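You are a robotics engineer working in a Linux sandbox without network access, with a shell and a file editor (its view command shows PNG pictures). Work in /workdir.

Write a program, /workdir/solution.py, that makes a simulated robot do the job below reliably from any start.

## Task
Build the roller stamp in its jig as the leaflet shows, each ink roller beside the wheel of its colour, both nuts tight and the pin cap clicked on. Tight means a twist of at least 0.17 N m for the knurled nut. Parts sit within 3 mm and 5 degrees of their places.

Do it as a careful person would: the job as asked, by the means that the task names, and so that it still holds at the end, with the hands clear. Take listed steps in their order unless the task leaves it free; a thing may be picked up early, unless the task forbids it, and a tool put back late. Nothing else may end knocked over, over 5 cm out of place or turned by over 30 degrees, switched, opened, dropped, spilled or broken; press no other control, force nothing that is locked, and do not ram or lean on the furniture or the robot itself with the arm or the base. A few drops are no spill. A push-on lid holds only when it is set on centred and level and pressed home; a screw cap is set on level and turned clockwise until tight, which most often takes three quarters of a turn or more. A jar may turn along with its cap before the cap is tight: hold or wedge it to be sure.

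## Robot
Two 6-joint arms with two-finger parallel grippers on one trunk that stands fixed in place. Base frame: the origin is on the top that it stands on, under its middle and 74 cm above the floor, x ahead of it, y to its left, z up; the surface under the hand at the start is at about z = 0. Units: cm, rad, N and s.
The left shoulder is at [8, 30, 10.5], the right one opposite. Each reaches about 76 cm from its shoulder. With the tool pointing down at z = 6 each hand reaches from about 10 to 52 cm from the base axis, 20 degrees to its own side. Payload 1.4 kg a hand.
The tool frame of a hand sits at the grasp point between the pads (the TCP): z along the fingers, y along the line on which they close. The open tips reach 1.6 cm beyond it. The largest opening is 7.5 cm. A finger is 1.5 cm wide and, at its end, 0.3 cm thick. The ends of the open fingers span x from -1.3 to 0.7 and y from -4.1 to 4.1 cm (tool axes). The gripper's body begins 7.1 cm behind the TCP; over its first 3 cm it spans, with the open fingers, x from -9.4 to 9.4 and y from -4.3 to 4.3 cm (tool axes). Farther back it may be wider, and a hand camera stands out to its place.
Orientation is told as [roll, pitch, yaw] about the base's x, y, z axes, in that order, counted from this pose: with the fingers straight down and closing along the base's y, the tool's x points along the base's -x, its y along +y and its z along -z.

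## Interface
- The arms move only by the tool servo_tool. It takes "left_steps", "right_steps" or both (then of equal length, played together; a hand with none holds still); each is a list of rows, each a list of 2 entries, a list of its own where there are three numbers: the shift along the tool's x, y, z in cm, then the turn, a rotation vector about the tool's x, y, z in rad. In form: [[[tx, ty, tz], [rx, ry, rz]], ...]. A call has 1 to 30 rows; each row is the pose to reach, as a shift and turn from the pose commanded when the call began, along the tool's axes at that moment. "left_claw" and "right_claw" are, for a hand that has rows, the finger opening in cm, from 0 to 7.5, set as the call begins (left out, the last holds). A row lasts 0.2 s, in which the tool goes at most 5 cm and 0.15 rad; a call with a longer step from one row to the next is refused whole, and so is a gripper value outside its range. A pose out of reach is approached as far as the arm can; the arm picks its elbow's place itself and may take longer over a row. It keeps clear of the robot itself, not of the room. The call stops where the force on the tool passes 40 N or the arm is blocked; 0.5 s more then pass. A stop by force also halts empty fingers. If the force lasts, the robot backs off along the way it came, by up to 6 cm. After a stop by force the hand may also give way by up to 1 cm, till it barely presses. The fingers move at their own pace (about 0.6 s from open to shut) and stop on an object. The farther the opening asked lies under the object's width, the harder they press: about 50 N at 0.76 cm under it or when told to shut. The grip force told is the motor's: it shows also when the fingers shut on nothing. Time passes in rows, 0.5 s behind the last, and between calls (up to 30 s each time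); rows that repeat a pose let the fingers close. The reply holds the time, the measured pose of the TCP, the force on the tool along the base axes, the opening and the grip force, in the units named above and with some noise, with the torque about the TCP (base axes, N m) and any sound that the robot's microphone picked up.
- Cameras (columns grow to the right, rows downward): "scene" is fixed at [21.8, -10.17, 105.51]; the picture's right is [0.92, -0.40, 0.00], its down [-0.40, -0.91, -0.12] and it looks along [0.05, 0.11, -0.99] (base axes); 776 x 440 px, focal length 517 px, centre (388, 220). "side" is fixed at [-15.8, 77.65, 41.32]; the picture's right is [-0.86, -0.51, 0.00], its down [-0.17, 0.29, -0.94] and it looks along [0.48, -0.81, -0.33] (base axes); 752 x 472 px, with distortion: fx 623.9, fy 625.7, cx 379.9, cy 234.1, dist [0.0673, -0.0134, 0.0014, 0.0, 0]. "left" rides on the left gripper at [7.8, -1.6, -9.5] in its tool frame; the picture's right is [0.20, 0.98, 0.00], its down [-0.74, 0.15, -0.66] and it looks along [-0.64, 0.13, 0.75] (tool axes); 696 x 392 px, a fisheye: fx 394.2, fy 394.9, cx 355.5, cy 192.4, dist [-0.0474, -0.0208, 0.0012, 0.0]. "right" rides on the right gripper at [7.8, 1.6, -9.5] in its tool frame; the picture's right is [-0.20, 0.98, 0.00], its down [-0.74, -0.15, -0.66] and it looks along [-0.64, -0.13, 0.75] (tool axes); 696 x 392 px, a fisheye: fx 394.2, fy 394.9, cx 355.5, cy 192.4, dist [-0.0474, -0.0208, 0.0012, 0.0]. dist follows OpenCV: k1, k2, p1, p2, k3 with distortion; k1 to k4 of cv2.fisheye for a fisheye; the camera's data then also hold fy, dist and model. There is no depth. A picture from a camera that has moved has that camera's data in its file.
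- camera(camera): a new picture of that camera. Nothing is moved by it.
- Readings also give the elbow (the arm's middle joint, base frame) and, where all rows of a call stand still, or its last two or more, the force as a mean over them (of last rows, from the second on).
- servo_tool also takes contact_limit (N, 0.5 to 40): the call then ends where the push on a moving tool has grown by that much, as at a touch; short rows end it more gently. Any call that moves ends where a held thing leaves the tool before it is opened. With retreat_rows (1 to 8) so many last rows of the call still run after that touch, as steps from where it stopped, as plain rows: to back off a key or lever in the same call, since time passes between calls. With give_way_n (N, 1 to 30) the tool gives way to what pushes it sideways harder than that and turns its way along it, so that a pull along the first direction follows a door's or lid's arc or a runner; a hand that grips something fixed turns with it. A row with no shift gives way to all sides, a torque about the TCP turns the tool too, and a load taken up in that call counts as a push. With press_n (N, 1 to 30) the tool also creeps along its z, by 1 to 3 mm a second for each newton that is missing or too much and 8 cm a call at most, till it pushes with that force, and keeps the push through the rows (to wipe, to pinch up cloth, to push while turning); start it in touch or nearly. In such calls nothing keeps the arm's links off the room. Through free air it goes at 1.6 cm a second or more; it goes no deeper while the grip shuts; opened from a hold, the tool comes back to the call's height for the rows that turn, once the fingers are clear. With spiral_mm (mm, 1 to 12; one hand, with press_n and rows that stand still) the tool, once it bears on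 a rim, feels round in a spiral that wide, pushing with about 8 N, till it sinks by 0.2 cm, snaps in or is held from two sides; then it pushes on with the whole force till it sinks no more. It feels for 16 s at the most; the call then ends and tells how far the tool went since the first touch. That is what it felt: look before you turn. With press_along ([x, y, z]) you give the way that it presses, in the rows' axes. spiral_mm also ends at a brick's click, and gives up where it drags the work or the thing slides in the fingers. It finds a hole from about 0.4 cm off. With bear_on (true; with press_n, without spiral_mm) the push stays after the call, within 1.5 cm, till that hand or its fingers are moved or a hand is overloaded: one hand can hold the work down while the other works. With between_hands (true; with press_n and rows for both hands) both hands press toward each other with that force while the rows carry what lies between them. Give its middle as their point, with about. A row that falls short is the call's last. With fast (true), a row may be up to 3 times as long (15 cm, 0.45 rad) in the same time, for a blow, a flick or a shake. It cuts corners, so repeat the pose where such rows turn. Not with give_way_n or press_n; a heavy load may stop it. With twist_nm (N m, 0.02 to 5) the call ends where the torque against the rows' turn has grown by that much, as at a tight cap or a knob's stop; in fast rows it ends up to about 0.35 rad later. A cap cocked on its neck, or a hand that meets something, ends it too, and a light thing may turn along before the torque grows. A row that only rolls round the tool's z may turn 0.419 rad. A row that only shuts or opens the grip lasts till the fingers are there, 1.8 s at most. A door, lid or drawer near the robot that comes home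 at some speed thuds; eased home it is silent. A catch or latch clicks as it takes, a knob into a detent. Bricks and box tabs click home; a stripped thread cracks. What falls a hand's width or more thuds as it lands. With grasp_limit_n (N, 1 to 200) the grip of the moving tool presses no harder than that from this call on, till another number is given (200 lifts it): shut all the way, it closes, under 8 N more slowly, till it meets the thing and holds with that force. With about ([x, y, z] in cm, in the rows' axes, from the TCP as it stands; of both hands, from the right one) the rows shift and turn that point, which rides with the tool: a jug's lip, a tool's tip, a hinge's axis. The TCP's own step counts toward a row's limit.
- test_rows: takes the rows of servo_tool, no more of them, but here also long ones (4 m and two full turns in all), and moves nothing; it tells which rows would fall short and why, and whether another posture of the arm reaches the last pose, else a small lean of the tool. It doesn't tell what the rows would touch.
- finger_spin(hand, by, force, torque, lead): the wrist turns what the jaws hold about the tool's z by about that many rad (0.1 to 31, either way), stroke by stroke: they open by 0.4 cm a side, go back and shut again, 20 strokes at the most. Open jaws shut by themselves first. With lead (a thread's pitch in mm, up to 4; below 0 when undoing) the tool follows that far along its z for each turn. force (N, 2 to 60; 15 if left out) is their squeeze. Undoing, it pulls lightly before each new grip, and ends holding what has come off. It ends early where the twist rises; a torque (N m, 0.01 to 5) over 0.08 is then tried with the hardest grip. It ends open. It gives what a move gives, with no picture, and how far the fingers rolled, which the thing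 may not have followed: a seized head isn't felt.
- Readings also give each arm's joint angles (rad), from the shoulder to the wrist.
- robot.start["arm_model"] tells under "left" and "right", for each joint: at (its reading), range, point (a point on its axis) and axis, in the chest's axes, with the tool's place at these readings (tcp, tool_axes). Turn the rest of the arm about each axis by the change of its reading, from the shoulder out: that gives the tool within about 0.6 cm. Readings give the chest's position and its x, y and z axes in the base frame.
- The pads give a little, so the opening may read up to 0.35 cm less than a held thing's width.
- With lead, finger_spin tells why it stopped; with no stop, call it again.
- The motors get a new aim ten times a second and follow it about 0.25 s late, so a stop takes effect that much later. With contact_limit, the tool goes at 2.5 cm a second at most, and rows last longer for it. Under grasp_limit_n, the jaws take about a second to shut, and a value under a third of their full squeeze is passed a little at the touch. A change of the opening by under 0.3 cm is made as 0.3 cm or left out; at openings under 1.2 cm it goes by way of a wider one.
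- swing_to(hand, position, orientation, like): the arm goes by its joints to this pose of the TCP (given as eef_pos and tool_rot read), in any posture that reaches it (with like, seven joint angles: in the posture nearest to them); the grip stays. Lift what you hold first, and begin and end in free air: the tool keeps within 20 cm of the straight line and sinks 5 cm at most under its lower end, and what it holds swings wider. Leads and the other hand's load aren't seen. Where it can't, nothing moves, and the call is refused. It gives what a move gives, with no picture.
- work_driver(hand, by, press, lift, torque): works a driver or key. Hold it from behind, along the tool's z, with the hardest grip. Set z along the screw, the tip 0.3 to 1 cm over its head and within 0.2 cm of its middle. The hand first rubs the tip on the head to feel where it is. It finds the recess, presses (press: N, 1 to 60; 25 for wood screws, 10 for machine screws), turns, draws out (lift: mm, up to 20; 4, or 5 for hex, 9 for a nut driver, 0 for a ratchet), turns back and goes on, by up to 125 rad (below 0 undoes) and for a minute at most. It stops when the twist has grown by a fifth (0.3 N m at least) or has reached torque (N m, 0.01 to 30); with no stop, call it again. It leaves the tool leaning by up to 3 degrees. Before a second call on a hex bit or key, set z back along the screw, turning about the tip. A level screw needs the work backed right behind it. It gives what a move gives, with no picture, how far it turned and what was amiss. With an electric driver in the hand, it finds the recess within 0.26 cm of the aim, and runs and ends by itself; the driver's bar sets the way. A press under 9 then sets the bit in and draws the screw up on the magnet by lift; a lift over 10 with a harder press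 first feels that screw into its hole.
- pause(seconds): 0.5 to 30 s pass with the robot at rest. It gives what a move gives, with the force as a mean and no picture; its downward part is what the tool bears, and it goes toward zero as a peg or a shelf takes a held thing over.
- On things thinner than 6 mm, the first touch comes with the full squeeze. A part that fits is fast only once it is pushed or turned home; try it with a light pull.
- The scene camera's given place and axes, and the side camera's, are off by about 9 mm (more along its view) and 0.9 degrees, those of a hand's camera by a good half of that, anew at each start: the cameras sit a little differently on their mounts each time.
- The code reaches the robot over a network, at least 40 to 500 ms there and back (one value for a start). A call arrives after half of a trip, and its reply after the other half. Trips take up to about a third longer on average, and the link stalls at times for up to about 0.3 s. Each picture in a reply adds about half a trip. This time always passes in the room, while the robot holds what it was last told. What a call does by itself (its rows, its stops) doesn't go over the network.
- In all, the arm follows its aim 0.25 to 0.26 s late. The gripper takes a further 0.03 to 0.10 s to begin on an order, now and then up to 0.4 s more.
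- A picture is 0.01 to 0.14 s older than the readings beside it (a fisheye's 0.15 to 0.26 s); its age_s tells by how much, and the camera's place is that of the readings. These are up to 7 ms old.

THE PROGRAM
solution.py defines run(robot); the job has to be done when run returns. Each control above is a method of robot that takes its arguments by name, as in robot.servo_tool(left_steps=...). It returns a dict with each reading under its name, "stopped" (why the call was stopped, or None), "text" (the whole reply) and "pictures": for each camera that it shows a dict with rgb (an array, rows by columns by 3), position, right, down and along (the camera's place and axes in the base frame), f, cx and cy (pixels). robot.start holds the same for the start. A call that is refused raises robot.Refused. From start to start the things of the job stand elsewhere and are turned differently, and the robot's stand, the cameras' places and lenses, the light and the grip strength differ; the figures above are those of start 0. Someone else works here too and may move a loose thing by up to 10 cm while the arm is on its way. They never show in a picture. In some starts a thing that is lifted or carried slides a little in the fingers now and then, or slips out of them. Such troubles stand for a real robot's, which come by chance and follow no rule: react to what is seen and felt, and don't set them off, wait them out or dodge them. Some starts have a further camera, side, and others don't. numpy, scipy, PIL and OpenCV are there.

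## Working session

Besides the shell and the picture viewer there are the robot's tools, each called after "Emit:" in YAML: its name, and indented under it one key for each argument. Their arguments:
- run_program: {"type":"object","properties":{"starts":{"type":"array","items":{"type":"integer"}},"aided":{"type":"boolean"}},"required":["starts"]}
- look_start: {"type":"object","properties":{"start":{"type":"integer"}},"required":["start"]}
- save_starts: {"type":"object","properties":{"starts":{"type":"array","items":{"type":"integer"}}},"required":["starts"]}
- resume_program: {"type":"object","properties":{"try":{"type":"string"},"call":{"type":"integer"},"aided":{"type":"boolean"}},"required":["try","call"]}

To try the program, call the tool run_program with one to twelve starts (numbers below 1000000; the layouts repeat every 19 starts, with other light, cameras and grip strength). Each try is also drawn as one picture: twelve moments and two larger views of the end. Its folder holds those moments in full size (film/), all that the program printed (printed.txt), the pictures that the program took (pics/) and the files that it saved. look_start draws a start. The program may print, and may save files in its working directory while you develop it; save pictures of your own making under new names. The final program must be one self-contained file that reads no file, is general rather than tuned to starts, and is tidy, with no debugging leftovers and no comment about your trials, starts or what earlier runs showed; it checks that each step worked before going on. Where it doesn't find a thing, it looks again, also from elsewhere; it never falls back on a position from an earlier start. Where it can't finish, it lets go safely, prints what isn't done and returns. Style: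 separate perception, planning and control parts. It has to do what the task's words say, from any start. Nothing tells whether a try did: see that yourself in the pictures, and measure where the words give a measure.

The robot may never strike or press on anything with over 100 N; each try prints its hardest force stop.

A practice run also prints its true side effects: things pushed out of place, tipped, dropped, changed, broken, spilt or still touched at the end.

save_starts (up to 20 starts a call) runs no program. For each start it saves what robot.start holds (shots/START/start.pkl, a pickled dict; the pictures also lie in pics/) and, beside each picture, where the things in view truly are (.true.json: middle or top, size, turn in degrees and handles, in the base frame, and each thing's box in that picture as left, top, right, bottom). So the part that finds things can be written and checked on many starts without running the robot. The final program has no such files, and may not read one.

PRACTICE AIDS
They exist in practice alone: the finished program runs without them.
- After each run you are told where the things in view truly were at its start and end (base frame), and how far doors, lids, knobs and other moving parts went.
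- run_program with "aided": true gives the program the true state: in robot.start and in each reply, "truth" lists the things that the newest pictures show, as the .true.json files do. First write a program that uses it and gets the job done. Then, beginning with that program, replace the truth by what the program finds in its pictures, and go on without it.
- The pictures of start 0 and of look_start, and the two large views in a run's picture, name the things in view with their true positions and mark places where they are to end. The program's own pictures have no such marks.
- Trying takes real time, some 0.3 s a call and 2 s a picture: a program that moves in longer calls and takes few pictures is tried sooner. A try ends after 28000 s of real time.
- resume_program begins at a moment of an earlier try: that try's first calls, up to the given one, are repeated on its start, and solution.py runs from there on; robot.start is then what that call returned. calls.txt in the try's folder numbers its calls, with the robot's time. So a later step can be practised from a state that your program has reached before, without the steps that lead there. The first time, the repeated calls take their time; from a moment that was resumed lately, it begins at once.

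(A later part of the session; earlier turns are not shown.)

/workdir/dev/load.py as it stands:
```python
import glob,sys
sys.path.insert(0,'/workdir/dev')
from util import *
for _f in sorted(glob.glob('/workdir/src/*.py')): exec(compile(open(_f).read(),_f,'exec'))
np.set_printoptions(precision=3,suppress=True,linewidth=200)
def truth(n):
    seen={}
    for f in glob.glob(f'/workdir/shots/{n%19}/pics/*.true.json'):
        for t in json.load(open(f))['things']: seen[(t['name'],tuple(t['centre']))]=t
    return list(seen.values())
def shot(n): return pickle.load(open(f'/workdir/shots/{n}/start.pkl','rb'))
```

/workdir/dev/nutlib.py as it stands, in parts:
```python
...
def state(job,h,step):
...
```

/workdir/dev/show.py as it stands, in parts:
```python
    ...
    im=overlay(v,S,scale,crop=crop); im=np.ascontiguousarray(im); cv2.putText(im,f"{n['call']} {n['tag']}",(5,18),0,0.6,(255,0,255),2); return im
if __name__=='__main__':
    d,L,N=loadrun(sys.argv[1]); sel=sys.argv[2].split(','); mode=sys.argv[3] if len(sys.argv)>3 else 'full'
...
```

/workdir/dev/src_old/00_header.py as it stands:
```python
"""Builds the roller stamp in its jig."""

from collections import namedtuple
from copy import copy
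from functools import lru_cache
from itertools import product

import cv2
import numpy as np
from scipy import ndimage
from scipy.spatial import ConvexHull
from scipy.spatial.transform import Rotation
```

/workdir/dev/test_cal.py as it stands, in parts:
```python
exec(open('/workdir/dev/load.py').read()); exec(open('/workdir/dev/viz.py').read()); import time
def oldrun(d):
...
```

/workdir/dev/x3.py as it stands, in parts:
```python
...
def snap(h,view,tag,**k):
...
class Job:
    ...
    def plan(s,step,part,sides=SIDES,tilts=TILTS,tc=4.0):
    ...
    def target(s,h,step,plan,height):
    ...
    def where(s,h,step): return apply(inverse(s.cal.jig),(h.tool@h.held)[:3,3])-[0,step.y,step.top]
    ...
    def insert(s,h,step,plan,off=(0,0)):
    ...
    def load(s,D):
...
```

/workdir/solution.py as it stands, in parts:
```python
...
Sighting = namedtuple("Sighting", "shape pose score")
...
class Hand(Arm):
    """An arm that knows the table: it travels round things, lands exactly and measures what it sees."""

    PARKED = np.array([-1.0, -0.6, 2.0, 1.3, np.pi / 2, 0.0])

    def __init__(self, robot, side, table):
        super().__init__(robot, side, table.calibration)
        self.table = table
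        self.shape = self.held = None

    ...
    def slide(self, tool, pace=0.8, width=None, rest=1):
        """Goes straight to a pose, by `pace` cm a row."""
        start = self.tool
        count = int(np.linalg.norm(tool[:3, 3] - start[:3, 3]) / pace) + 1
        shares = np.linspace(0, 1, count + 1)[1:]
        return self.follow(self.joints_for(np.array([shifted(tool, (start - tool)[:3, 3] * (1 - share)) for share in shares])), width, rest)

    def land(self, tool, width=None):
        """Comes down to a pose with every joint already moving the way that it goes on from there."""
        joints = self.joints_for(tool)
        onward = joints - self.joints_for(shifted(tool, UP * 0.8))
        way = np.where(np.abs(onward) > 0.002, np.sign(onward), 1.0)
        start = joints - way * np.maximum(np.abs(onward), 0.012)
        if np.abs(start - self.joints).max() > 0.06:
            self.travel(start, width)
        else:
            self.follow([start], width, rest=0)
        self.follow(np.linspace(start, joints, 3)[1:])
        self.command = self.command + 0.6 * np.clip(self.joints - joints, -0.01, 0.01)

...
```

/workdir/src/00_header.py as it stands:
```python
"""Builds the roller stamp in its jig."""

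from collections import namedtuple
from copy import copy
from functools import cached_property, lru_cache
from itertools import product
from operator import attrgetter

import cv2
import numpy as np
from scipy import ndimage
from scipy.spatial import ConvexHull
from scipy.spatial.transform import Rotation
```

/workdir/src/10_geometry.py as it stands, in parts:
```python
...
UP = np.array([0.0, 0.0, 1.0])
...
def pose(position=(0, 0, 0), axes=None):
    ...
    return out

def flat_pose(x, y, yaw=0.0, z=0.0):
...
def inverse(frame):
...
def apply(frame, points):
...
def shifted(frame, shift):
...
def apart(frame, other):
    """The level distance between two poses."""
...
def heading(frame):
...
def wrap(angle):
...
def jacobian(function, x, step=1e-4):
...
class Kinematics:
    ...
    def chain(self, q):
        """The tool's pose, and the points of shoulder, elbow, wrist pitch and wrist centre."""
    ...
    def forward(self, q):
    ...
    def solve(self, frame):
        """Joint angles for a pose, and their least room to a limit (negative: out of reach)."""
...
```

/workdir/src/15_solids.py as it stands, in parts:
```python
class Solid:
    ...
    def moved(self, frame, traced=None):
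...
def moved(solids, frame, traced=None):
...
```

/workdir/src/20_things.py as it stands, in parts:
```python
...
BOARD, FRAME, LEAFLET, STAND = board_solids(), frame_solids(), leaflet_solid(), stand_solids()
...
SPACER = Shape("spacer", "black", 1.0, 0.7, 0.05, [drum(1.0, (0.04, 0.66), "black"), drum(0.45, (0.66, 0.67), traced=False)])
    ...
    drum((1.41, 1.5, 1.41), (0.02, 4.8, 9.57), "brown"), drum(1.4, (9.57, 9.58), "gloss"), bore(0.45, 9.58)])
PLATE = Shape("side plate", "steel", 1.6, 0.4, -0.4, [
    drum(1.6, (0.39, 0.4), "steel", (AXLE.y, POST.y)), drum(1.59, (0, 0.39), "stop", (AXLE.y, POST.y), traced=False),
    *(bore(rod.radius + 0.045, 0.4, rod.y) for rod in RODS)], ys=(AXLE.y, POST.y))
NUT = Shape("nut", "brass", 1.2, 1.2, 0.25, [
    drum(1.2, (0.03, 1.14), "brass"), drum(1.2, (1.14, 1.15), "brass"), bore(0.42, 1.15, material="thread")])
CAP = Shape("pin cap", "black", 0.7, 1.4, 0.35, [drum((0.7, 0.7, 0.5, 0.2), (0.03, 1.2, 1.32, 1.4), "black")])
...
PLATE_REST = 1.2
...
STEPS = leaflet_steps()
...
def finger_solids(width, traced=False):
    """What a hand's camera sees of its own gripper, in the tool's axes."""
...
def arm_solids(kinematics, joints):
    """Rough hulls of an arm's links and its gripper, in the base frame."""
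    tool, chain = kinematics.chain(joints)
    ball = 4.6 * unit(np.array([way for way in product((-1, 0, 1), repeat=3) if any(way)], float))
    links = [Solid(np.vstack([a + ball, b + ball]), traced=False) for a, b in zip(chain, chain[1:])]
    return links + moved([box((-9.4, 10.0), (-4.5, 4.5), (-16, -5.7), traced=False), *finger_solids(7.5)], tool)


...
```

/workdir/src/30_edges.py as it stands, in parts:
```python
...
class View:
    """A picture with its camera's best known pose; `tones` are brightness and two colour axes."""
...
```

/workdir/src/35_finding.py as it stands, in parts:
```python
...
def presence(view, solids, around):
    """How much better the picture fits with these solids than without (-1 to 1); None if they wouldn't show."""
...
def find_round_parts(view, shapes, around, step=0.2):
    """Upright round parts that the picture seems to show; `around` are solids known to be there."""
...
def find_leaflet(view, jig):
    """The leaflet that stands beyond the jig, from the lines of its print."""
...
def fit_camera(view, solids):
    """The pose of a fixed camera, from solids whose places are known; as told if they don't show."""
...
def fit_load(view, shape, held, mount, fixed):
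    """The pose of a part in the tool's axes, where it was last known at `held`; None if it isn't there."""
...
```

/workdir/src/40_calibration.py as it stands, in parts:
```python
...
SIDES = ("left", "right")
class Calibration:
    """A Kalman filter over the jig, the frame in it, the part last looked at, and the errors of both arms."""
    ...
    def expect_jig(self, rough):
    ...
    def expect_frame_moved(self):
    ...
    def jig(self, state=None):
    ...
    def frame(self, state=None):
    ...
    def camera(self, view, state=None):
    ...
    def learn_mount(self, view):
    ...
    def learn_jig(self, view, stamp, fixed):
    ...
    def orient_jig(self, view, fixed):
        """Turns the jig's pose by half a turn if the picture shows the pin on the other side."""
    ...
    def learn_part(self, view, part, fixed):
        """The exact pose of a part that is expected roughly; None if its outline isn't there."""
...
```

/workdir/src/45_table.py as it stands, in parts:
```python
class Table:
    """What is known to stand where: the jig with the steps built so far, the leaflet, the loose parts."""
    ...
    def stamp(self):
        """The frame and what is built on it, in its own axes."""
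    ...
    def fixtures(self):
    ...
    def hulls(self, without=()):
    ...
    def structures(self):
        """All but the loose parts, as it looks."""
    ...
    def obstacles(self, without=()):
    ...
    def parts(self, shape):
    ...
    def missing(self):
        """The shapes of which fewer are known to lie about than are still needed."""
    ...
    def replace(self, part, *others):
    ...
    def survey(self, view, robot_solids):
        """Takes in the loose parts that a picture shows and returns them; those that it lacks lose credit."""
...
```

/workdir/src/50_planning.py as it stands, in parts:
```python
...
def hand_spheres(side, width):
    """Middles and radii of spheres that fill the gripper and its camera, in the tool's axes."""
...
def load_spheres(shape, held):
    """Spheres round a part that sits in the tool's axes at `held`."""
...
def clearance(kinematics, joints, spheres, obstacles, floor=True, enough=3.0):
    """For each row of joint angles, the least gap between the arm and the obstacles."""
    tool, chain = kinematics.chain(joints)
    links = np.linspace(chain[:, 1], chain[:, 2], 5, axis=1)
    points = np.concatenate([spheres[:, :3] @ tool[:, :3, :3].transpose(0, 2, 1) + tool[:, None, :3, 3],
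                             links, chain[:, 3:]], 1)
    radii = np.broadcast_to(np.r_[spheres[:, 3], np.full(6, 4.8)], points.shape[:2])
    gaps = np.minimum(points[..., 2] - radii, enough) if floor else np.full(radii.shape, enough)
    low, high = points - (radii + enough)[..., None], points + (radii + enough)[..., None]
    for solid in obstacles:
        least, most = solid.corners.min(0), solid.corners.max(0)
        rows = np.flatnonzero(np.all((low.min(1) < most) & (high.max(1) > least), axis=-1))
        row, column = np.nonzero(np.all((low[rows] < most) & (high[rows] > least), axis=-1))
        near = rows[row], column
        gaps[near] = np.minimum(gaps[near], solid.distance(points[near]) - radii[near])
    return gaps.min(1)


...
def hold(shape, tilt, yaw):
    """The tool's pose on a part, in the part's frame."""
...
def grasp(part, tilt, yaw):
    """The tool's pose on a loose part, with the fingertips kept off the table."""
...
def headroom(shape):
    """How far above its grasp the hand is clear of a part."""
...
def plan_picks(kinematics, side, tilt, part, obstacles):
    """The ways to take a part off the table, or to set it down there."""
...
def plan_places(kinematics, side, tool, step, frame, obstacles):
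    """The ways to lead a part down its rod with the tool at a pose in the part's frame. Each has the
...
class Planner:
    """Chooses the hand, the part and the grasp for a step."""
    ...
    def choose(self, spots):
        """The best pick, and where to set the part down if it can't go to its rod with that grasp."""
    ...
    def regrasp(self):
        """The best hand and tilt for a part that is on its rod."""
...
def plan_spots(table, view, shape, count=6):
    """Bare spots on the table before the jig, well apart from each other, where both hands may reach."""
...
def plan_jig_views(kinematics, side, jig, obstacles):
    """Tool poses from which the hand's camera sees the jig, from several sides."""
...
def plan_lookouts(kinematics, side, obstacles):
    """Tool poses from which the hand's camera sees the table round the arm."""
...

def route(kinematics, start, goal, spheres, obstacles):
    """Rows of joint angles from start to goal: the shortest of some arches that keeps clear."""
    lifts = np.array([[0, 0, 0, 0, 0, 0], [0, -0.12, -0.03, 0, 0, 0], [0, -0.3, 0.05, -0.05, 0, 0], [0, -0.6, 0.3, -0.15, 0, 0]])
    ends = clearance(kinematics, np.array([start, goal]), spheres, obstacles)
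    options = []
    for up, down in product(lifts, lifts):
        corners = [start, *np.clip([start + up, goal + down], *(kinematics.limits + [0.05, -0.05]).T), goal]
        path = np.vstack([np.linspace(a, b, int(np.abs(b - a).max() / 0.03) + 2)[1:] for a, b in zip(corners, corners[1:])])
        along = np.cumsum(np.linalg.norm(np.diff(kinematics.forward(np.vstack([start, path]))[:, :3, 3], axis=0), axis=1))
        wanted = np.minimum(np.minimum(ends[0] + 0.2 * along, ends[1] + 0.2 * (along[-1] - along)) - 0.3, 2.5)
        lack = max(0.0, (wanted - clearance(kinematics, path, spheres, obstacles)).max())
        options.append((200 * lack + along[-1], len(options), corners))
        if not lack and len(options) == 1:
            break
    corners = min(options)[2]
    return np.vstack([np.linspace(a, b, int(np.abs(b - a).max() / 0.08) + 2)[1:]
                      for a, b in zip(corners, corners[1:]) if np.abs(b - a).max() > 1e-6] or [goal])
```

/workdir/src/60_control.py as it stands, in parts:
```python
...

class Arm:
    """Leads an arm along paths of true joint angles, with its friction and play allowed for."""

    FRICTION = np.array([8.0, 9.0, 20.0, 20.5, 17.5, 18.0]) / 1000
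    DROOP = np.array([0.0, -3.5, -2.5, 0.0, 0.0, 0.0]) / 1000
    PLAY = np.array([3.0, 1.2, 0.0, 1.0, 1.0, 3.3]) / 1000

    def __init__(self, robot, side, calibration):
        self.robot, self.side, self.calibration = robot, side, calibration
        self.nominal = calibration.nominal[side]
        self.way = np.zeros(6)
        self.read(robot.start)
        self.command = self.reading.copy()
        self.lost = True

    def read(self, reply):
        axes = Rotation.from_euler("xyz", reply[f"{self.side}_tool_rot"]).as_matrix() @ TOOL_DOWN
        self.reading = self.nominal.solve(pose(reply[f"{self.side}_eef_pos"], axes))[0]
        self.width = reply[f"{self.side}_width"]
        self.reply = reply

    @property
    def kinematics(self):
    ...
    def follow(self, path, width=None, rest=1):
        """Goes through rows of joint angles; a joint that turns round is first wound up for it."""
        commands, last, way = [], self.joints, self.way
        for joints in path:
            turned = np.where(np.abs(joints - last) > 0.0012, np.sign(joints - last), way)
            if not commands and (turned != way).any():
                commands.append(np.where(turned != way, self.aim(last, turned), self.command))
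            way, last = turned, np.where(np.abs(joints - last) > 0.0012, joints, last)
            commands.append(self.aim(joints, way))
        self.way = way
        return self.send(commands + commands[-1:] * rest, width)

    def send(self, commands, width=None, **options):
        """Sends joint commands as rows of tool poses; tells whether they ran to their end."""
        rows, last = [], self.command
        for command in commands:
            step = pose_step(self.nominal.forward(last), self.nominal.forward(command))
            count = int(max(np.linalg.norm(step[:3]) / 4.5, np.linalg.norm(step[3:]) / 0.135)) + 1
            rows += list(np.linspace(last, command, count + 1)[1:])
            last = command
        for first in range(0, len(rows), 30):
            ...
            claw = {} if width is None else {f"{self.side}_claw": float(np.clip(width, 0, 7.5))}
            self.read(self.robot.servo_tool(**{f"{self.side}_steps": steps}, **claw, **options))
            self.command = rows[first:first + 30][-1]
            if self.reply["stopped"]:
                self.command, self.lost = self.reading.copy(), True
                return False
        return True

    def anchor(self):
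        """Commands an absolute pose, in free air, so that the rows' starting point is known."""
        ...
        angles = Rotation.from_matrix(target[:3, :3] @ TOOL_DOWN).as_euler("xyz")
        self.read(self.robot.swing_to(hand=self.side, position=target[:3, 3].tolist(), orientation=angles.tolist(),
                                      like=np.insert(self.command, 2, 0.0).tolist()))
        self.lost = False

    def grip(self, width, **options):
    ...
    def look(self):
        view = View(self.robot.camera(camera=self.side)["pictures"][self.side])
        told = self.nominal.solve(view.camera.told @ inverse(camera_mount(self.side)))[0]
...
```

```bash
cd /workdir && python - <<'E'
p='src/60_control.py'; s=open(p).read()
s=s.replace('''class Arm:
''','''class Mishap(Exception):
    """Something didn't go as it should."""


class Arm:
''')
s=s.replace('''        self.command = self.reading.copy()
        self.lost = True

''','''        self.command = self.reading.copy()
        self.camera = None

    def call(self, control, **arguments):
        try:
            return getattr(self.robot, control)(**arguments)
        except self.robot.Refused as refusal:
            raise Mishap(f"the {self.side} arm refused a move: {refusal}") from refusal

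''').replace("        self.camera = None\n","")
s=s.replace('''        self.way = way
        return self.send(commands + commands[-1:] * rest, width)''','''        self.way = way
        self.send(commands + commands[-1:] * rest, width)''')
s=s.replace('''"""Sends joint commands as rows of tool poses; tells whether they ran to their end."""''','''"""Sends joint commands as rows of tool poses."""''')
s=s.replace('''            self.read(self.robot.servo_tool(**{f"{self.side}_steps": steps}, **claw, **options))''','''            self.read(self.call("servo_tool", **{f"{self.side}_steps": steps}, **claw, **options))''')
s=s.replace('''                self.command, self.lost = self.reading.copy(), True
                return False
        return True
''','''                self.command = self.reading.copy()
                raise Mishap(self.reply["stopped"])
''')
s=s.replace('''        self.read(self.robot.swing_to(hand=self.side, position=target[:3, 3].tolist(), orientation=angles.tolist(),
                                      like=np.insert(self.command, 2, 0.0).tolist()))
        self.lost = False
''','''        self.read(self.call("swing_to", hand=self.side, position=target[:3, 3].tolist(), orientation=angles.tolist(),
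                            like=np.insert(self.command, 2, 0.0).tolist()))
''')
open(p,'w').write(s)
E
cat > src/65_hand.py <<'E'
# ======================================================================================
# Control: what a hand does with the parts
# ======================================================================================

class Hand(Arm):
    """An arm that knows the table: it travels round things, lands exactly and measures what it sees."""

    PARKED = np.array([-1.0, -0.6, 2.0, 1.3, np.pi / 2, 0.0])
    STIFFNESS = np.array([60.0, 60.0, 60.0, 40.0, 10.0, 10.0])
    FULL_GRIP, FIRM_GRIP, LIGHT_GRIP = 200, 50, 10
    TIGHT = 0.32

    # Where to aim beside a rod, in turn, while a part doesn't go on: x, y and (for the plate) yaw.
    SEARCH = ((0, 0, 0), (0, 0, 0), (0.13, 0, 0), (-0.13, 0, 0), (0, 0.13, 0.012), (0, -0.13, -0.012))

    def __init__(self, robot, side, table):
        super().__init__(robot, side, table.calibration)
        self.table = table
        self.mount_views = 0
        self.shape = self.held = self.origin = None
        self.way_out = None
        self.on_rod = False

    # ---- Moving ----

    def joints_for(self, tool):
        return self.kinematics.solve(tool)[0]

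    def travel(self, joints, width=None):
        spheres = hand_spheres(self.side, round(max(self.width, width or 0.0), 1))
        if self.shape:
            spheres = np.vstack([spheres, load_spheres(self.shape, self.held)])
        self.follow(route(self.kinematics, self.joints, joints, spheres, self.table.obstacles()), width, rest=0)

    def fold(self):
        """Goes to the parking place without knowing the table: up, in, and round at that height."""
        raised = self.joints + [0, -0.35, 0, 0, 0, 0]
        corners = [self.joints, raised, np.r_[raised[0], self.PARKED[1:]], self.PARKED]
        self.follow(joint_path(corners))
        self.anchor()

    def park(self):
        if np.abs(self.joints - self.PARKED).max() > 0.1:
            self.travel(self.PARKED)
            self.anchor()

    def slide(self, tool, pace=0.8, rest=1):
        """Goes straight to a pose, by `pace` cm a row."""
        shift = (self.tool - tool)[:3, 3]
        shares = np.linspace(1, 0, int(np.linalg.norm(shift) / pace) + 2)[1:]
        self.follow(self.joints_for(np.array([shifted(tool, shift * share) for share in shares])), rest=rest)

    def land(self, tool, width=None):
        """Comes down to a pose with every joint already moving the way that it goes on from there."""
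        joints = self.joints_for(tool)
        onward = joints - self.joints_for(shifted(tool, UP * 0.8))
        way = np.where(np.abs(onward) > 0.002, np.sign(onward), 1.0)
        start = joints - way * np.maximum(np.abs(onward), 0.012)
        if np.abs(start - self.joints).max() > 0.06:
            self.travel(start, width)
        else:
            self.follow([start], width, rest=0)
        self.follow(np.linspace(start, joints, 3)[1:])
        self.command = self.command + 0.6 * np.clip(self.joints - joints, -0.01, 0.01)

    def rise(self):
        """Goes back up from between the things that it has reached into."""
        way_out, self.way_out = self.way_out, None
        if way_out is not None:
            self.slide(way_out, 1.2, rest=0)

    # ---- Looking ----

    def look(self):
        view = super().look()
        if self.mount_views < 4 and self.shape is None and self.way_out is None:
            self.mount_views += self.calibration.learn_mount(view)
        return view

    def own_solids(self, view):
        """The fingers, and what they hold, in the base frame as a picture of this hand has them."""
        solids = finger_solids(self.width) + (moved(self.shape.solids, self.held) if self.shape else [])
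        return moved(solids, view.pose @ inverse(self.calibration.mount(self.side)), False)

    def beside_jig(self, view):
        """What may hide the jig or show behind it, in the camera's axes."""
        return moved(self.own_solids(view) + self.table.fixtures() + self.table.hulls(), inverse(view.pose))

    def measure_jig(self, view):
        return self.calibration.learn_jig(view, self.table.stamp(), self.beside_jig(view))

    def measure_part(self, view, part):
        """The part in its exact place; None if its outline doesn't show where it's expected."""
        around = self.own_solids(view) + self.table.structures() + self.table.hulls([part])
        exact = self.calibration.learn_part(view, part, moved(around, inverse(view.pose)))
        if exact is None:
            return None
        self.table.replace(part, part := part._replace(pose=exact))
        return part

    def measure_load(self, view):
        """Finds how the load sits in the fingers, and that it still does."""
        if not self.holds():
            raise Mishap(f"the {self.shape.name} is not in the fingers")
        mount = self.calibration.mount(self.side)
        around = moved(self.table.structures() + self.table.hulls(), inverse(view.pose))
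        held = fit_load(view, self.shape, self.held, mount, moved(finger_solids(self.width), inverse(mount)) + around)
        self.held = self.held if held is None else held

    def holds(self):
        return self.shape is not None and -0.45 < self.width - 2 * self.shape.radius < 0.25

    def judge(self, view, step):
        """Whether a picture shows the step's part on its rod; None if it can't tell."""
        rest = step.top - 0.15 if step.shape is NUT else step.seat
        solids = moved(step.shape.solids, self.calibration.frame() @ pose((0, step.y, rest)))
        gain = presence(view, solids, self.own_solids(view) + self.table.structures() + self.table.hulls())
        return None if gain is None or abs(gain) < 0.1 else gain > 0

    # ---- Taking parts and setting them down ----

    def confirm(self, part):
        """The part as a close look finds it."""
        view = self.look()
        seen = [other for other in self.table.survey(view, self.own_solids(view))
                if other.shape is part.shape and apart(other.pose, part.pose) < 2.0]
        if not seen and part.shape is PLATE:
            seen = self.table.parts(PLATE)
        exact = self.measure_part(view, seen[0]) if seen else None
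        if exact is None:
            self.table.doubted.append(part)
            raise Mishap(f"the {part.shape.name} is not where it was seen")
        return exact

    def take(self, pick):
        shape, clear = pick.part.shape, headroom(pick.part.shape)
        self.land(shifted(grasp(pick.part, pick.tilt, pick.yaw), UP * (clear + 3.0)), pick.opening)
        part = self.confirm(pick.part)
        picks = plan_picks(self.kinematics, self.side, pick.tilt, part, self.table.obstacles([part]))
        if not picks:
            raise Mishap(f"there is no room to take the {shape.name}")
        pick = min(picks, key=lambda other: other.cost + 5 * abs(wrap(other.yaw - pick.yaw)))
        self.land(shifted(grasp(part, pick.tilt, pick.yaw), UP * (clear + 0.6)), pick.opening)
        part = self.measure_part(self.look(), part) or part
        tool = grasp(part, pick.tilt, pick.yaw)
        if apart(tool, self.tool) > 0.08:
            self.land(shifted(tool, UP * (clear + 0.6)))
        self.way_out = shifted(tool, UP * 3.0)
        self.slide(tool)
        short = (self.tool - tool)[2, 3]
        if short > 0.5:
            raise Mishap(f"the fingers met something beside the {shape.name}")
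        if short > 0.12:
            self.follow([self.joints_for(shifted(tool, UP * (short + 0.1)))])
        self.grip(0.0, grasp_limit_n=self.FULL_GRIP)
        self.shape, self.held = shape, inverse(self.tool) @ part.pose
        self.held[1, 3] = 0.0
        if not self.holds():
            self.release()
            raise Mishap(f"the fingers did not close on the {shape.name}")
        self.table.replace(part)
        self.origin = pick._replace(part=part)
        self.slide(self.way_out, 1.0)
        self.way_out = None
        self.measure_load(self.look())

    def release(self):
        self.grip(2 * self.shape.radius + 0.8)
        self.shape, self.on_rod = None, False

    def set_down(self, way):
        """Stands the load on the table, as the reverse of a pick."""
        axes = grasp(way.part, way.tilt, way.yaw)[:3, :3] @ self.held[:3, :3]
        tool = flat_pose(*way.part.pose[:2, 3], heading(axes), way.part.pose[2, 3]) @ inverse(self.held)
        self.land(shifted(tool, UP * 3.0))
        self.way_out = shifted(tool, UP * (headroom(self.shape) + 1.5))
        self.slide(tool, 0.5, rest=2)
        self.release()
        self.table.loose.append(way.part)
        self.rise()

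    def withdraw(self):
        """Lets go of what it holds where that is safe, and parks."""
        if self.holds() and not self.on_rod:
            self.rise()
            self.set_down(self.origin)
        if self.shape or self.width < 1.0:
            self.grip(max(self.width + 0.8, 3.0))
        self.shape, self.on_rod = None, False
        self.rise()
        self.park()

    # ---- Working at the rods ----

    def over(self, step, yaw, height, beside=(0, 0, 0), held=None):
        """The tool's pose for a part at a height on its rod."""
        x, y, turn = beside
        return self.calibration.frame() @ flat_pose(x, step.y + y, yaw + turn, height) @ inverse(self.held if held is None else held)

    def load_offset(self, step):
        """Where the load is, from the top of its rod."""
        return apply(inverse(self.calibration.frame()), (self.tool @ self.held)[:3, 3]) - [0, step.y, step.top]

    def choose_place(self, step, near=None):
        places = plan_places(self.kinematics, self.side, inverse(self.held), step, self.calibration.frame(), self.table.obstacles())
        if not places:
            raise Mishap(f"the {step.shape.name} can't be brought to its rod in this grasp")
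        return min(places, key=lambda place: place.cost + (0 if near is None else 10 * abs(wrap(place.yaw - near.yaw))))

    def hover(self, step, place, beside):
        """Brings the load just over its rod, as exactly as the camera tells."""
        self.land(self.over(step, place.yaw, step.top + 1.2, beside))
        view = self.look()
        self.measure_load(view)
        if not self.measure_jig(view):
            self.land(self.over(step, place.yaw, step.top + 1.5, (-0.5, 0.5, 0)))
            self.measure_jig(self.look())
        for _ in range(3):
            self.land(self.over(step, place.yaw, step.top + 0.4, beside))
            if np.linalg.norm(self.load_offset(step)[:2] - beside[:2]) < 0.07:
                break

    def thread(self, step):
        """Brings the load onto its rod, and returns the way that it's placed."""
        place = self.choose_place(step)
        depth = 0.3 if step.shape is NUT else min(1.2, step.top - step.seat + 0.1)
        for beside in self.SEARCH:
            self.hover(step, place, beside)
            self.way_out = self.over(step, place.yaw, step.top + 1.5)
            self.slide(self.over(step, place.yaw, step.top - depth, beside), 0.3, rest=2)
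            self.calibration.expect_frame_moved()
            if step.shape is NUT or self.load_offset(step)[2] < -0.5 * depth:
                self.on_rod = True
                return place
            self.rise()
        raise Mishap(f"the {step.shape.name} does not go onto its rod")

    def mount(self, step):
        """Puts the load on its rod and lets go; tells whether a picture shows it there (None: unsure)."""
        place = self.thread(step)
        if step.shape is NUT:
            self.grip(0.0, grasp_limit_n=self.LIGHT_GRIP)
            self.turn(step, place.yaw, place.yaw - place.sweep, step.top - 0.3)
            place = place._replace(yaw=place.yaw - place.sweep)
        elif step.shape is not CAP:
            self.slide(self.over(step, place.yaw, place.release + 0.05), 0.7, rest=2)
        self.way_out = self.over(step, place.yaw, step.top + 1.5)
        self.release()
        self.slide(shifted(self.tool, UP * 1.5), 1.0)
        view = self.look()
        self.table.built.append(step)
        self.measure_jig(view)
        self.table.built.pop()
        self.rise()
        return self.judge(view, step)

    def turn(self, step, start, end, height, rest=1):
        """Swings the tool round a rod."""
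        yaws = np.linspace(start, end, int(abs(end - start) / 0.12) + 2)[1:]
        self.follow(self.joints_for(np.array([self.over(step, yaw, height) for yaw in yaws])), rest=rest)

    def straddle(self, step, tilt):
        """Brings the open fingers round a part that is on its rod."""
        self.held = inverse(hold(step.shape, tilt, 0.0))
        place, opening = self.choose_place(step), 2 * step.shape.radius + 0.8
        self.land(self.over(step, place.yaw, step.top + 1.5), opening)
        if not self.measure_jig(self.look()):
            raise Mishap("the stamp does not show as it should")
        self.land(self.over(step, place.yaw, step.top + 1.2))
        self.way_out = self.over(step, place.yaw, step.top + 1.5)
        self.slide(self.over(step, place.yaw, step.seat + 0.05), 0.5)
        return place

    def nudge(self, step, yaw, by):
        """Turns clockwise by a little and returns the torque against that (N m)."""
        self.turn(step, yaw, yaw - by, step.seat + 0.05, rest=2)
        return self.reply[f"{self.side}_torque"][2]

    def tighten(self, step, tilt):
        """Runs a nut down with a light grip, stroke by stroke; each begins with a firm try whether it's tight."""
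        place, height = self.straddle(step, tilt), step.seat + 0.05
        low, opening = place.yaw - place.sweep, 2 * NUT.radius + 0.8
        friction = self.nudge(step, place.yaw, 0.06)
        yaw = place.yaw - 0.06
        for _ in range(int(60 / place.sweep)):
            self.turn(step, yaw, place.yaw, height)
            self.grip(0.0, grasp_limit_n=self.FIRM_GRIP)
            if abs(self.width - 2 * NUT.radius) > 0.45:
                raise Mishap("the nut is not on its rod")
            yaw, twist = place.yaw - 0.06, self.nudge(step, place.yaw, 0.06) - friction
            while 0.1 < twist < self.TIGHT and yaw - 0.03 > low:
                yaw, twist = yaw - 0.03, self.nudge(step, yaw, 0.03) - friction
            if twist >= self.TIGHT:
                self.turn(step, yaw, yaw + 0.03, height)
                self.grip(opening)
                self.rise()
                return
            self.grip(0.0, grasp_limit_n=self.LIGHT_GRIP)
            self.turn(step, yaw, low, height)
            self.grip(opening)
            yaw = low
        raise Mishap("the nut does not get tight")

    def click(self, step, tilt):
        """Pushes the cap straight down, harder and harder, until it's heard to snap."""
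        self.straddle(step, tilt)
        self.grip(0.0, grasp_limit_n=self.FULL_GRIP)
        if abs(self.width - 2 * CAP.radius) > 0.35:
            raise Mishap("the pin cap is not on its pin")
        base, heard = self.command, ""
        lever = jacobian(lambda joints: (self.kinematics.forward(joints) @ self.held)[2, 3] / 100, self.joints)
        for force in range(6, 34, 3):
            pushing = base - lever * force / self.STIFFNESS
            self.send([*np.linspace(self.command, pushing, 3)[1:], pushing, pushing])
            heard = self.reply.get("heard") or ""
            if "snap" in heard:
                break
        self.send(np.linspace(self.command, base, 6)[1:])
        self.grip(2 * CAP.radius + 0.8)
        self.rise()
        if "snap" not in heard:
            raise Mishap("the pin cap does not click on")
E
cat > src/70_job.py <<'E'
# ======================================================================================
# The job
# ======================================================================================

class Job:
    """Goes through the leaflet's steps; after a mishap it withdraws, looks again and tries anew."""

    TRIES = 8

    def __init__(self, robot):
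        self.robot = robot
        self.calibration = Calibration(robot.start)
        self.table = Table(self.calibration)
        self.hands = {side: Hand(robot, side, self.table) for side in SIDES}
        self.scene_pose = None
        self.unsure = False

    def use(self, side=None):
        """Parks the other hand, or both."""
        for hand in self.hands.values():
            if hand.side != side:
                hand.park()
        return self.hands.get(side)

    def arm_solids(self):
        return [solid for hand in self.hands.values() for solid in arm_solids(hand.kinematics, hand.joints)]

    def scene_view(self):
        self.use()
        view = View(self.robot.camera(camera="scene")["pictures"]["scene"])
        view.pose = view.pose if self.scene_pose is None else self.scene_pose
        return view

    def hand_views(self, plan):
        """Each hand with its pictures from the tool poses that plan(hand) gives."""
        for hand in self.hands.values():
            for tool in plan(hand):
                self.use(hand.side).land(tool, 7.5)
                yield hand, hand.look()

    def lookouts(self):
        return self.hand_views(lambda hand: plan_lookouts(hand.kinematics, hand.side, self.table.obstacles()))

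    def jig_views(self):
        return self.hand_views(lambda hand: plan_jig_views(hand.kinematics, hand.side, self.calibration.jig(), self.table.obstacles()))

    def get_bearings(self):
        """Finds the jig, and measures the hands and all cameras against it."""
        for hand in self.hands.values():
            hand.fold()
        scene = self.scene_view()
        views = chain([scene], (view for _, view in self.lookouts()))
        rough = next((jig for jig in map(find_jig, views) if jig is not None), None)
        if rough is None:
            raise Mishap("the jig is nowhere to be seen")
        self.calibration.expect_jig(rough)
        self.map_table(scene)
        measured = 0
        for hand, view in self.jig_views():
            measured += hand.measure_jig(view)
            if measured == 2:
                self.calibration.orient_jig(view, hand.beside_jig(view))
        if measured < 2:
            raise Mishap("the jig can't be measured")
        self.scene_pose = scene.pose = fit_camera(scene, moved(BOARD + FRAME, self.calibration.frame()))
        self.use()
        self.map_table(scene)

    def map_table(self, scene):
        self.table.leaflet, self.table.bars, self.table.loose = find_leaflet(scene, self.calibration.jig()), None, []
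        self.table.survey(scene, self.arm_solids())

    def look_for(self, shapes):
        """Looks round the table with the hands until parts of these shapes are found."""
        if set(shapes) & set(self.table.missing()):
            for hand, view in self.lookouts():
                self.table.survey(view, hand.own_solids(view))
                if not set(shapes) & set(self.table.missing()):
                    break

    def is_mounted(self, step):
        for hand, view in self.jig_views():
            hand.measure_jig(view)
            verdict = hand.judge(view, step)
            if verdict is not None:
                return verdict
        return None

    def fetch(self, step):
        """The hand that has taken the step's part, in a grasp with which it can mount it."""
        for _ in range(3):
            scene = self.scene_view()
            self.table.survey(scene, self.arm_solids())
            self.look_for([step.shape])
            pick, way = Planner(self.table, step).choose(plan_spots(self.table, scene, step.shape))
            if pick is None:
                break
            hand = self.use(pick.side)
            hand.take(pick)
            if way is None:
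                return hand
            hand.set_down(way)
        raise Mishap(f"no {step.shape.name} can be taken to its rod")

    def mount(self, step):
        if not (self.unsure and self.is_mounted(step)):
            self.unsure = False
            hand = self.fetch(step)
            self.unsure = True
            if not hand.mount(step) and self.is_mounted(step) is False:
                raise Mishap(f"the {step.shape.name} is not in its place")
        self.unsure = False
        self.table.built.append(step)

    def tighten(self, step):
        side, tilt = Planner(self.table, step).regrasp()
        self.use(side).tighten(step, tilt)

    def click(self, step):
        side, tilt = Planner(self.table, step).regrasp()
        self.use(side).click(step, tilt)

    def tasks(self):
        """What there is to do, each with its name."""
        tasks = [("finding the jig", self.get_bearings)]
        for step in STEPS:
            tasks.append((f"mounting the {step.shape.name}", partial(self.mount, step)))
            if step.shape is NUT:
                tasks.append(("tightening the nut", partial(self.tighten, step)))
        return tasks + [("clicking on the pin cap", partial(self.click, STEPS[-1]))]

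    def withdraw(self):
        for hand in self.hands.values():
            for _ in range(3):
                try:
                    hand.withdraw()
                    break
                except Mishap as mishap:
                    print(f"while withdrawing: {mishap}")

    def attempt(self, name, task):
        for _ in range(self.TRIES):
            try:
                task()
                return True
            except Mishap as mishap:
                print(f"{name}: {mishap}")
                self.withdraw()
        return False


def run(robot):
    job = Job(robot)
    tasks = job.tasks()
    while tasks and job.attempt(*tasks[0]):
        del tasks[0]
    job.withdraw()
    print("Not done: " + ", ".join(name for name, _ in tasks) if tasks else "The stamp is built.")
E
python - <<'E'
p='/workdir/src/00_header.py'; s=open(p).read()
s=s.replace("cached_property, lru_cache","cached_property, lru_cache, partial").replace("import product","import chain, product")
open(p,'w').write(s)
p='/workdir/src/50_planning.py'; s=open(p).read()
a=s.index("    corners = min(options)[2]")
s=s[:a]+"    return joint_path(min(options)[2])\n"
s=s.replace('''def route(''','''def joint_path(corners, step=0.08):
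    """Rows of joint angles, at most a step apart, along straight lines through some corners."""
    legs = [np.linspace(a, b, int(np.abs(b - a).max() / step) + 2)[1:] for a, b in zip(corners, corners[1:]) if (a != b).any()]
    return np.vstack(legs or corners[-1:])


def route(''')
s=s.replace("        path = np.vstack([np.linspace(a, b, int(np.abs(b - a).max() / 0.03) + 2)[1:] for a, b in zip(corners, corners[1:])])\n","        path = joint_path(corners, 0.03)\n")
s=s.replace("tool, chain = kinematics.chain(joints)\n    links = np.linspace(chain[:, 1], chain[:, 2], 5, axis=1)","tool, hinges = kinematics.chain(joints)\n    links = np.linspace(hinges[:, 1], hinges[:, 2], 5, axis=1)").replace("links, chain[:, 3:]]","links, hinges[:, 3:]]")
open(p,'w').write(s)
p='/workdir/src/20_things.py'; s=open(p).read()
s=s.replace("tool, chain = kinematics.chain(joints)","tool, hinges = kinematics.chain(joints)").replace("zip(chain, chain[1:])","zip(hinges, hinges[1:])")
open(p,'w').write(s)
E
cat > dev/test_plan.py <<'E'
exec(open('/workdir/dev/load.py').read()); import time
def name(t): return t['name'].replace(' picture','').replace(' ink','').replace(' ring','').replace('wooden ','')
BY={st.shape.name:st.shape for st in STEPS}
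def world(n):
    s=shot(n); tr=truth(n); v=View(s['pictures']['scene']); pl=np.array([t['centre'] for t in tr if t['name']=='side plate'][0])
    cal=Calibration(s); cal.state[:2]=pl[:2]-[10,4]; T=Table(cal); v.pose=fit_camera(v,moved(BOARD+FRAME,cal.jig()))
    T.leaflet=find_leaflet(v,cal.jig()); T.bars=flat_pose(*pl[:2])
    T.loose=[Sighting(BY[name(t)],flat_pose(*t['centre'][:2],0,PLATE_REST if 'plate' in t['name'] else 0),1) for t in tr]
    S=find_round_parts(v,[NUT,SPACER,CAP],T.structures()+T.hulls())
    for h,c in ((NUT,2),(CAP,1)): T.loose+=[p for p in S if p.shape is h][:c]
    return cal,T,v
if __name__=='__main__':
  for n in map(int,sys.argv[1:]):
    cal,T,v=world(n); line='%d %s J%s L%s:'%(n,cal.state[:2],[len(plan_jig_views(cal.kinematics(d),d,cal.jig(),T.obstacles())) for d in SIDES],[len(plan_lookouts(cal.kinematics(d),d,T.obstacles())) for d in SIDES]); t0=time.time()
    for st in STEPS:
        pk,way=Planner(T,st).choose(plan_spots(T,v,st.shape))
        if pk is None: line+=' !%s(%d)'%(st.shape.name,len(T.parts(st.shape)))
        else: line+=' %s%d:%.0f%s'%(pk.side[0],10*pk.tilt,pk.cost,'>%.0f,%.0f'%tuple(way.part.pose[:2,3]) if way else ''); T.replace(pk.part)
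        T.built.append(st)
        if st.shape in (NUT,CAP):
            P=Planner(T,st); d,t=P.regrasp(); line+='(%s%d %.1f)'%(d[0],10*t,plan_places(P.arms[d],d,hold(st.shape,t,0),st,cal.frame(),T.obstacles())[0].sweep)
    print(line,'%.0fs'%(time.time()-t0),flush=True)
E
(python dev/test_plan.py 0 1 2 3 4 5 6 7 8 9 > /tmp/p1.txt 2>&1 &  python dev/test_plan.py 10 11 12 13 14 15 16 17 18 > /tmp/p2.txt 2>&1; wait; cat /tmp/p1.txt /tmp/p2.txt)
```

```text
0 [34.  3.] J[2, 2] L[6, 6]: l0:2 l0:2 l0:2 l0:1 l0:1 l2:2 l0:1 l2:21 l0:1 l2:3 r6:4 r6:3 l2:2 l3:2 r4:2 l2:2 l3:5(l2 2.4) r3:5(r3 2.3) r3:2(l3 0.0) 58s
1 [34.  3.] J[2, 2] L[6, 6]: l0:2 l0:2 l0:2 l0:1 l0:1 l0:1 l0:1 r4:2 l0:1 l2:3 r6:4 r6:3 r6:3 l3:2 r3:2 l2:2 l4:6(l2 2.4) r3:5(r3 2.3) r3:2(l3 0.0) 35s
2 [34.  3.] J[2, 2] L[6, 6]: l0:2 l0:2 l0:2 l0:1 l0:1 l0:1 l0:1 l0:1 l0:1 r6:4 r6:4 r6:3 l2:2 r4:2 r3:2 l2:2 l4:6(l2 2.4) r3:5(r3 2.3) r3:2(r3 0.0) 33s
3 [34.  3.] J[2, 2] L[6, 6]: l0:2 l0:2 l0:2 l0:1 l0:1 l0:1 l0:1 r4:2 l0:1 r6:4 r6:4 r6:3 l2:2 l2:2 r3:2 l2:2 l4:6(l2 2.4) r3:5(r3 2.3) r3:2(r3 0.0) 34s
4 [34.  3.] J[2, 2] L[6, 6]: l0:2 l0:2 l0:2 l0:1 l0:1 l0:1 l0:1 r4:2 l0:1 r6:4 l2:3 r6:3 l4:3 l2:2 r3:2 l2:2 l4:5(l2 2.4) r3:5(r3 2.3) l2:2(r3 0.0) 33s
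5 [34.  3.] J[2, 2] L[6, 6]: l0:2 l0:2 l0:2 l0:1 l0:1 l0:1 l0:1 r4:2 l0:1 l2:3 r6:3 r6:3 l2:2 r4:2 r4:2 l2:2 l6:6(l2 2.4) r3:5(r3 2.3) l6:3(l3 0.0) 30s
6 [34.  3.] J[2, 2] L[6, 6]: l0:2 l0:2 l2:2 l0:1 l0:1 r4:2 l0:1 r4:2 l0:1 r6:4 r6:4 r6:3 l2:2 l3:2 r3:2 l2:2 l2:7(l2 2.4) r3:5(r3 2.3) r3:2(l3 0.0) 31s
7 [34.  3.] J[2, 2] L[6, 6]: l0:2 l0:2 l0:2 l2:2 l0:1 l4:2 l0:1 r4:2 l0:1 r6:4 r6:4 l2:3 l4:4 l2:2 r3:2 l2:2 l4:5(l2 2.4) r3:5(r3 2.3) l2:2(l3 0.0) 32s
8 [29. -2.] J[2, 2] L[6, 6]: l0:2 l0:2 l0:1 l0:1 l0:1 l0:1 l0:1 l6:6 l0:1 r6:4 r6:4 r6:3 l2:2 r2:2 r2:1 r2:2 l4:5(l2 2.4) r1:4(r1 3.0) r2:2(r3 0.0) 34s
9 [34.  3.] J[2, 2] L[6, 6]: l0:2 l0:2 l1:2 l0:1 l0:1 l0:1 l0:1 l3:2 l0:1 l2:3 r6:4 r6:3 l2:2 l2:2 r3:2 l2:2 l3:5(l2 2.4) r3:5(r3 2.3) r3:2(l3 0.0) 31s
10 [34.  8.] J[2, 2] L[6, 6]: l0:2 l0:2 l0:1 l3:2 l0:1 l3:3 l0:1 l6:3 l0:1 r6:4 l1:2 r6:4 l1:2 l1:2 r3:2 l2:2 l2:4(l1 2.8) l4:5(l3 2.1) r4:3(l3 0.0) 34s
11 [34. 13.] J[1, 2] L[6, 6]: l0:2 l0:2 l0:1 l0:1 l0:1 l0:1 l0:1 l0:1 l0:1 r6:8 l1:2 l1:2 l1:1 l1:1 r4:2 l1:2 l0:3(l1 2.8) l3:5(l2 2.3) l3:2(l3 0.0) 34s
12 [34.  3.] J[2, 2] L[6, 6]: l0:2 l0:2 l0:2 l3:2 l0:1 r4:2 l0:1 l4:3 l0:1 r6:4 r6:4 r6:3 l2:2 l2:2 r3:2 l2:2 l3:5(l2 2.4) r3:5(r3 2.3) r3:3(r3 0.0) 31s
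13 [34. 23.] J[1, 2] L[6, 6]: l0:2 l0:2 l0:1 l0:1 l0:1 l0:1 l0:1 l0:1 l0:1 l0:2 l0:2 l0:1 l0:1 l0:1 l2:1 l0:2 l0:3(l1 3.0) l2:4(l1 2.8) l0:2(l3 0.0) 36s
14 [34. -2.] J[2, 2] L[6, 6]: l2:2 l2:2 l2:2 r3:2 l2:1 r3:2 l2:1 r3:2 l2:1 r6:4 r6:4 r6:3 r3:3 r3:2 r3:2 l3:3 r4:6(l3 2.3) r4:6(r2 2.3) l3:2(r3 0.0) 32s
15 [34.  3.] J[2, 2] L[6, 6]: l0:2 l0:2 l0:1 l0:1 l0:1 l0:1 l0:1 l0:1 l0:1 r6:4 r6:4 r6:3 r6:3 l3:2 r3:2 l2:2 l4:6(l2 2.4) r3:5(r3 2.3) l3:2(l3 0.0) 35s
16 [34.  3.] J[2, 2] L[6, 6]: l0:2 l0:2 l0:1 l0:1 l0:1 l0:1 l1:1 r4:3 l0:1 r6:4 r6:4 r6:3 l2:2 l2:2 r3:2 l2:2 l3:6(l2 2.4) r3:5(r3 2.3) l2:2(l3 0.0) 31s
17 [29. -2.] J[2, 2] L[6, 6]: r2:3 l0:2 l0:1 l0:1 l0:1 l0:2 l0:1 r2:2 l0:1 r6:4 r6:4 r6:3 r2:3 l2:2 r6:3 l2:2 l4:5(l2 2.4) r1:4(r1 2.6) l2:2(l3 0.0) 35s
18 [34. 33.] J[1, 1] L[6, 6]: l0:2 l0:2 l0:1 l0:1 l0:1 l0:1 l4:2 l0:1 l0:1 l0:2 l0:1 l0:1 l0:1 l0:1 l6:5 l0:1 l0:3(l1 3.1) l0:3(l1 3.1) l0:1(l3 0.0) 27s
```

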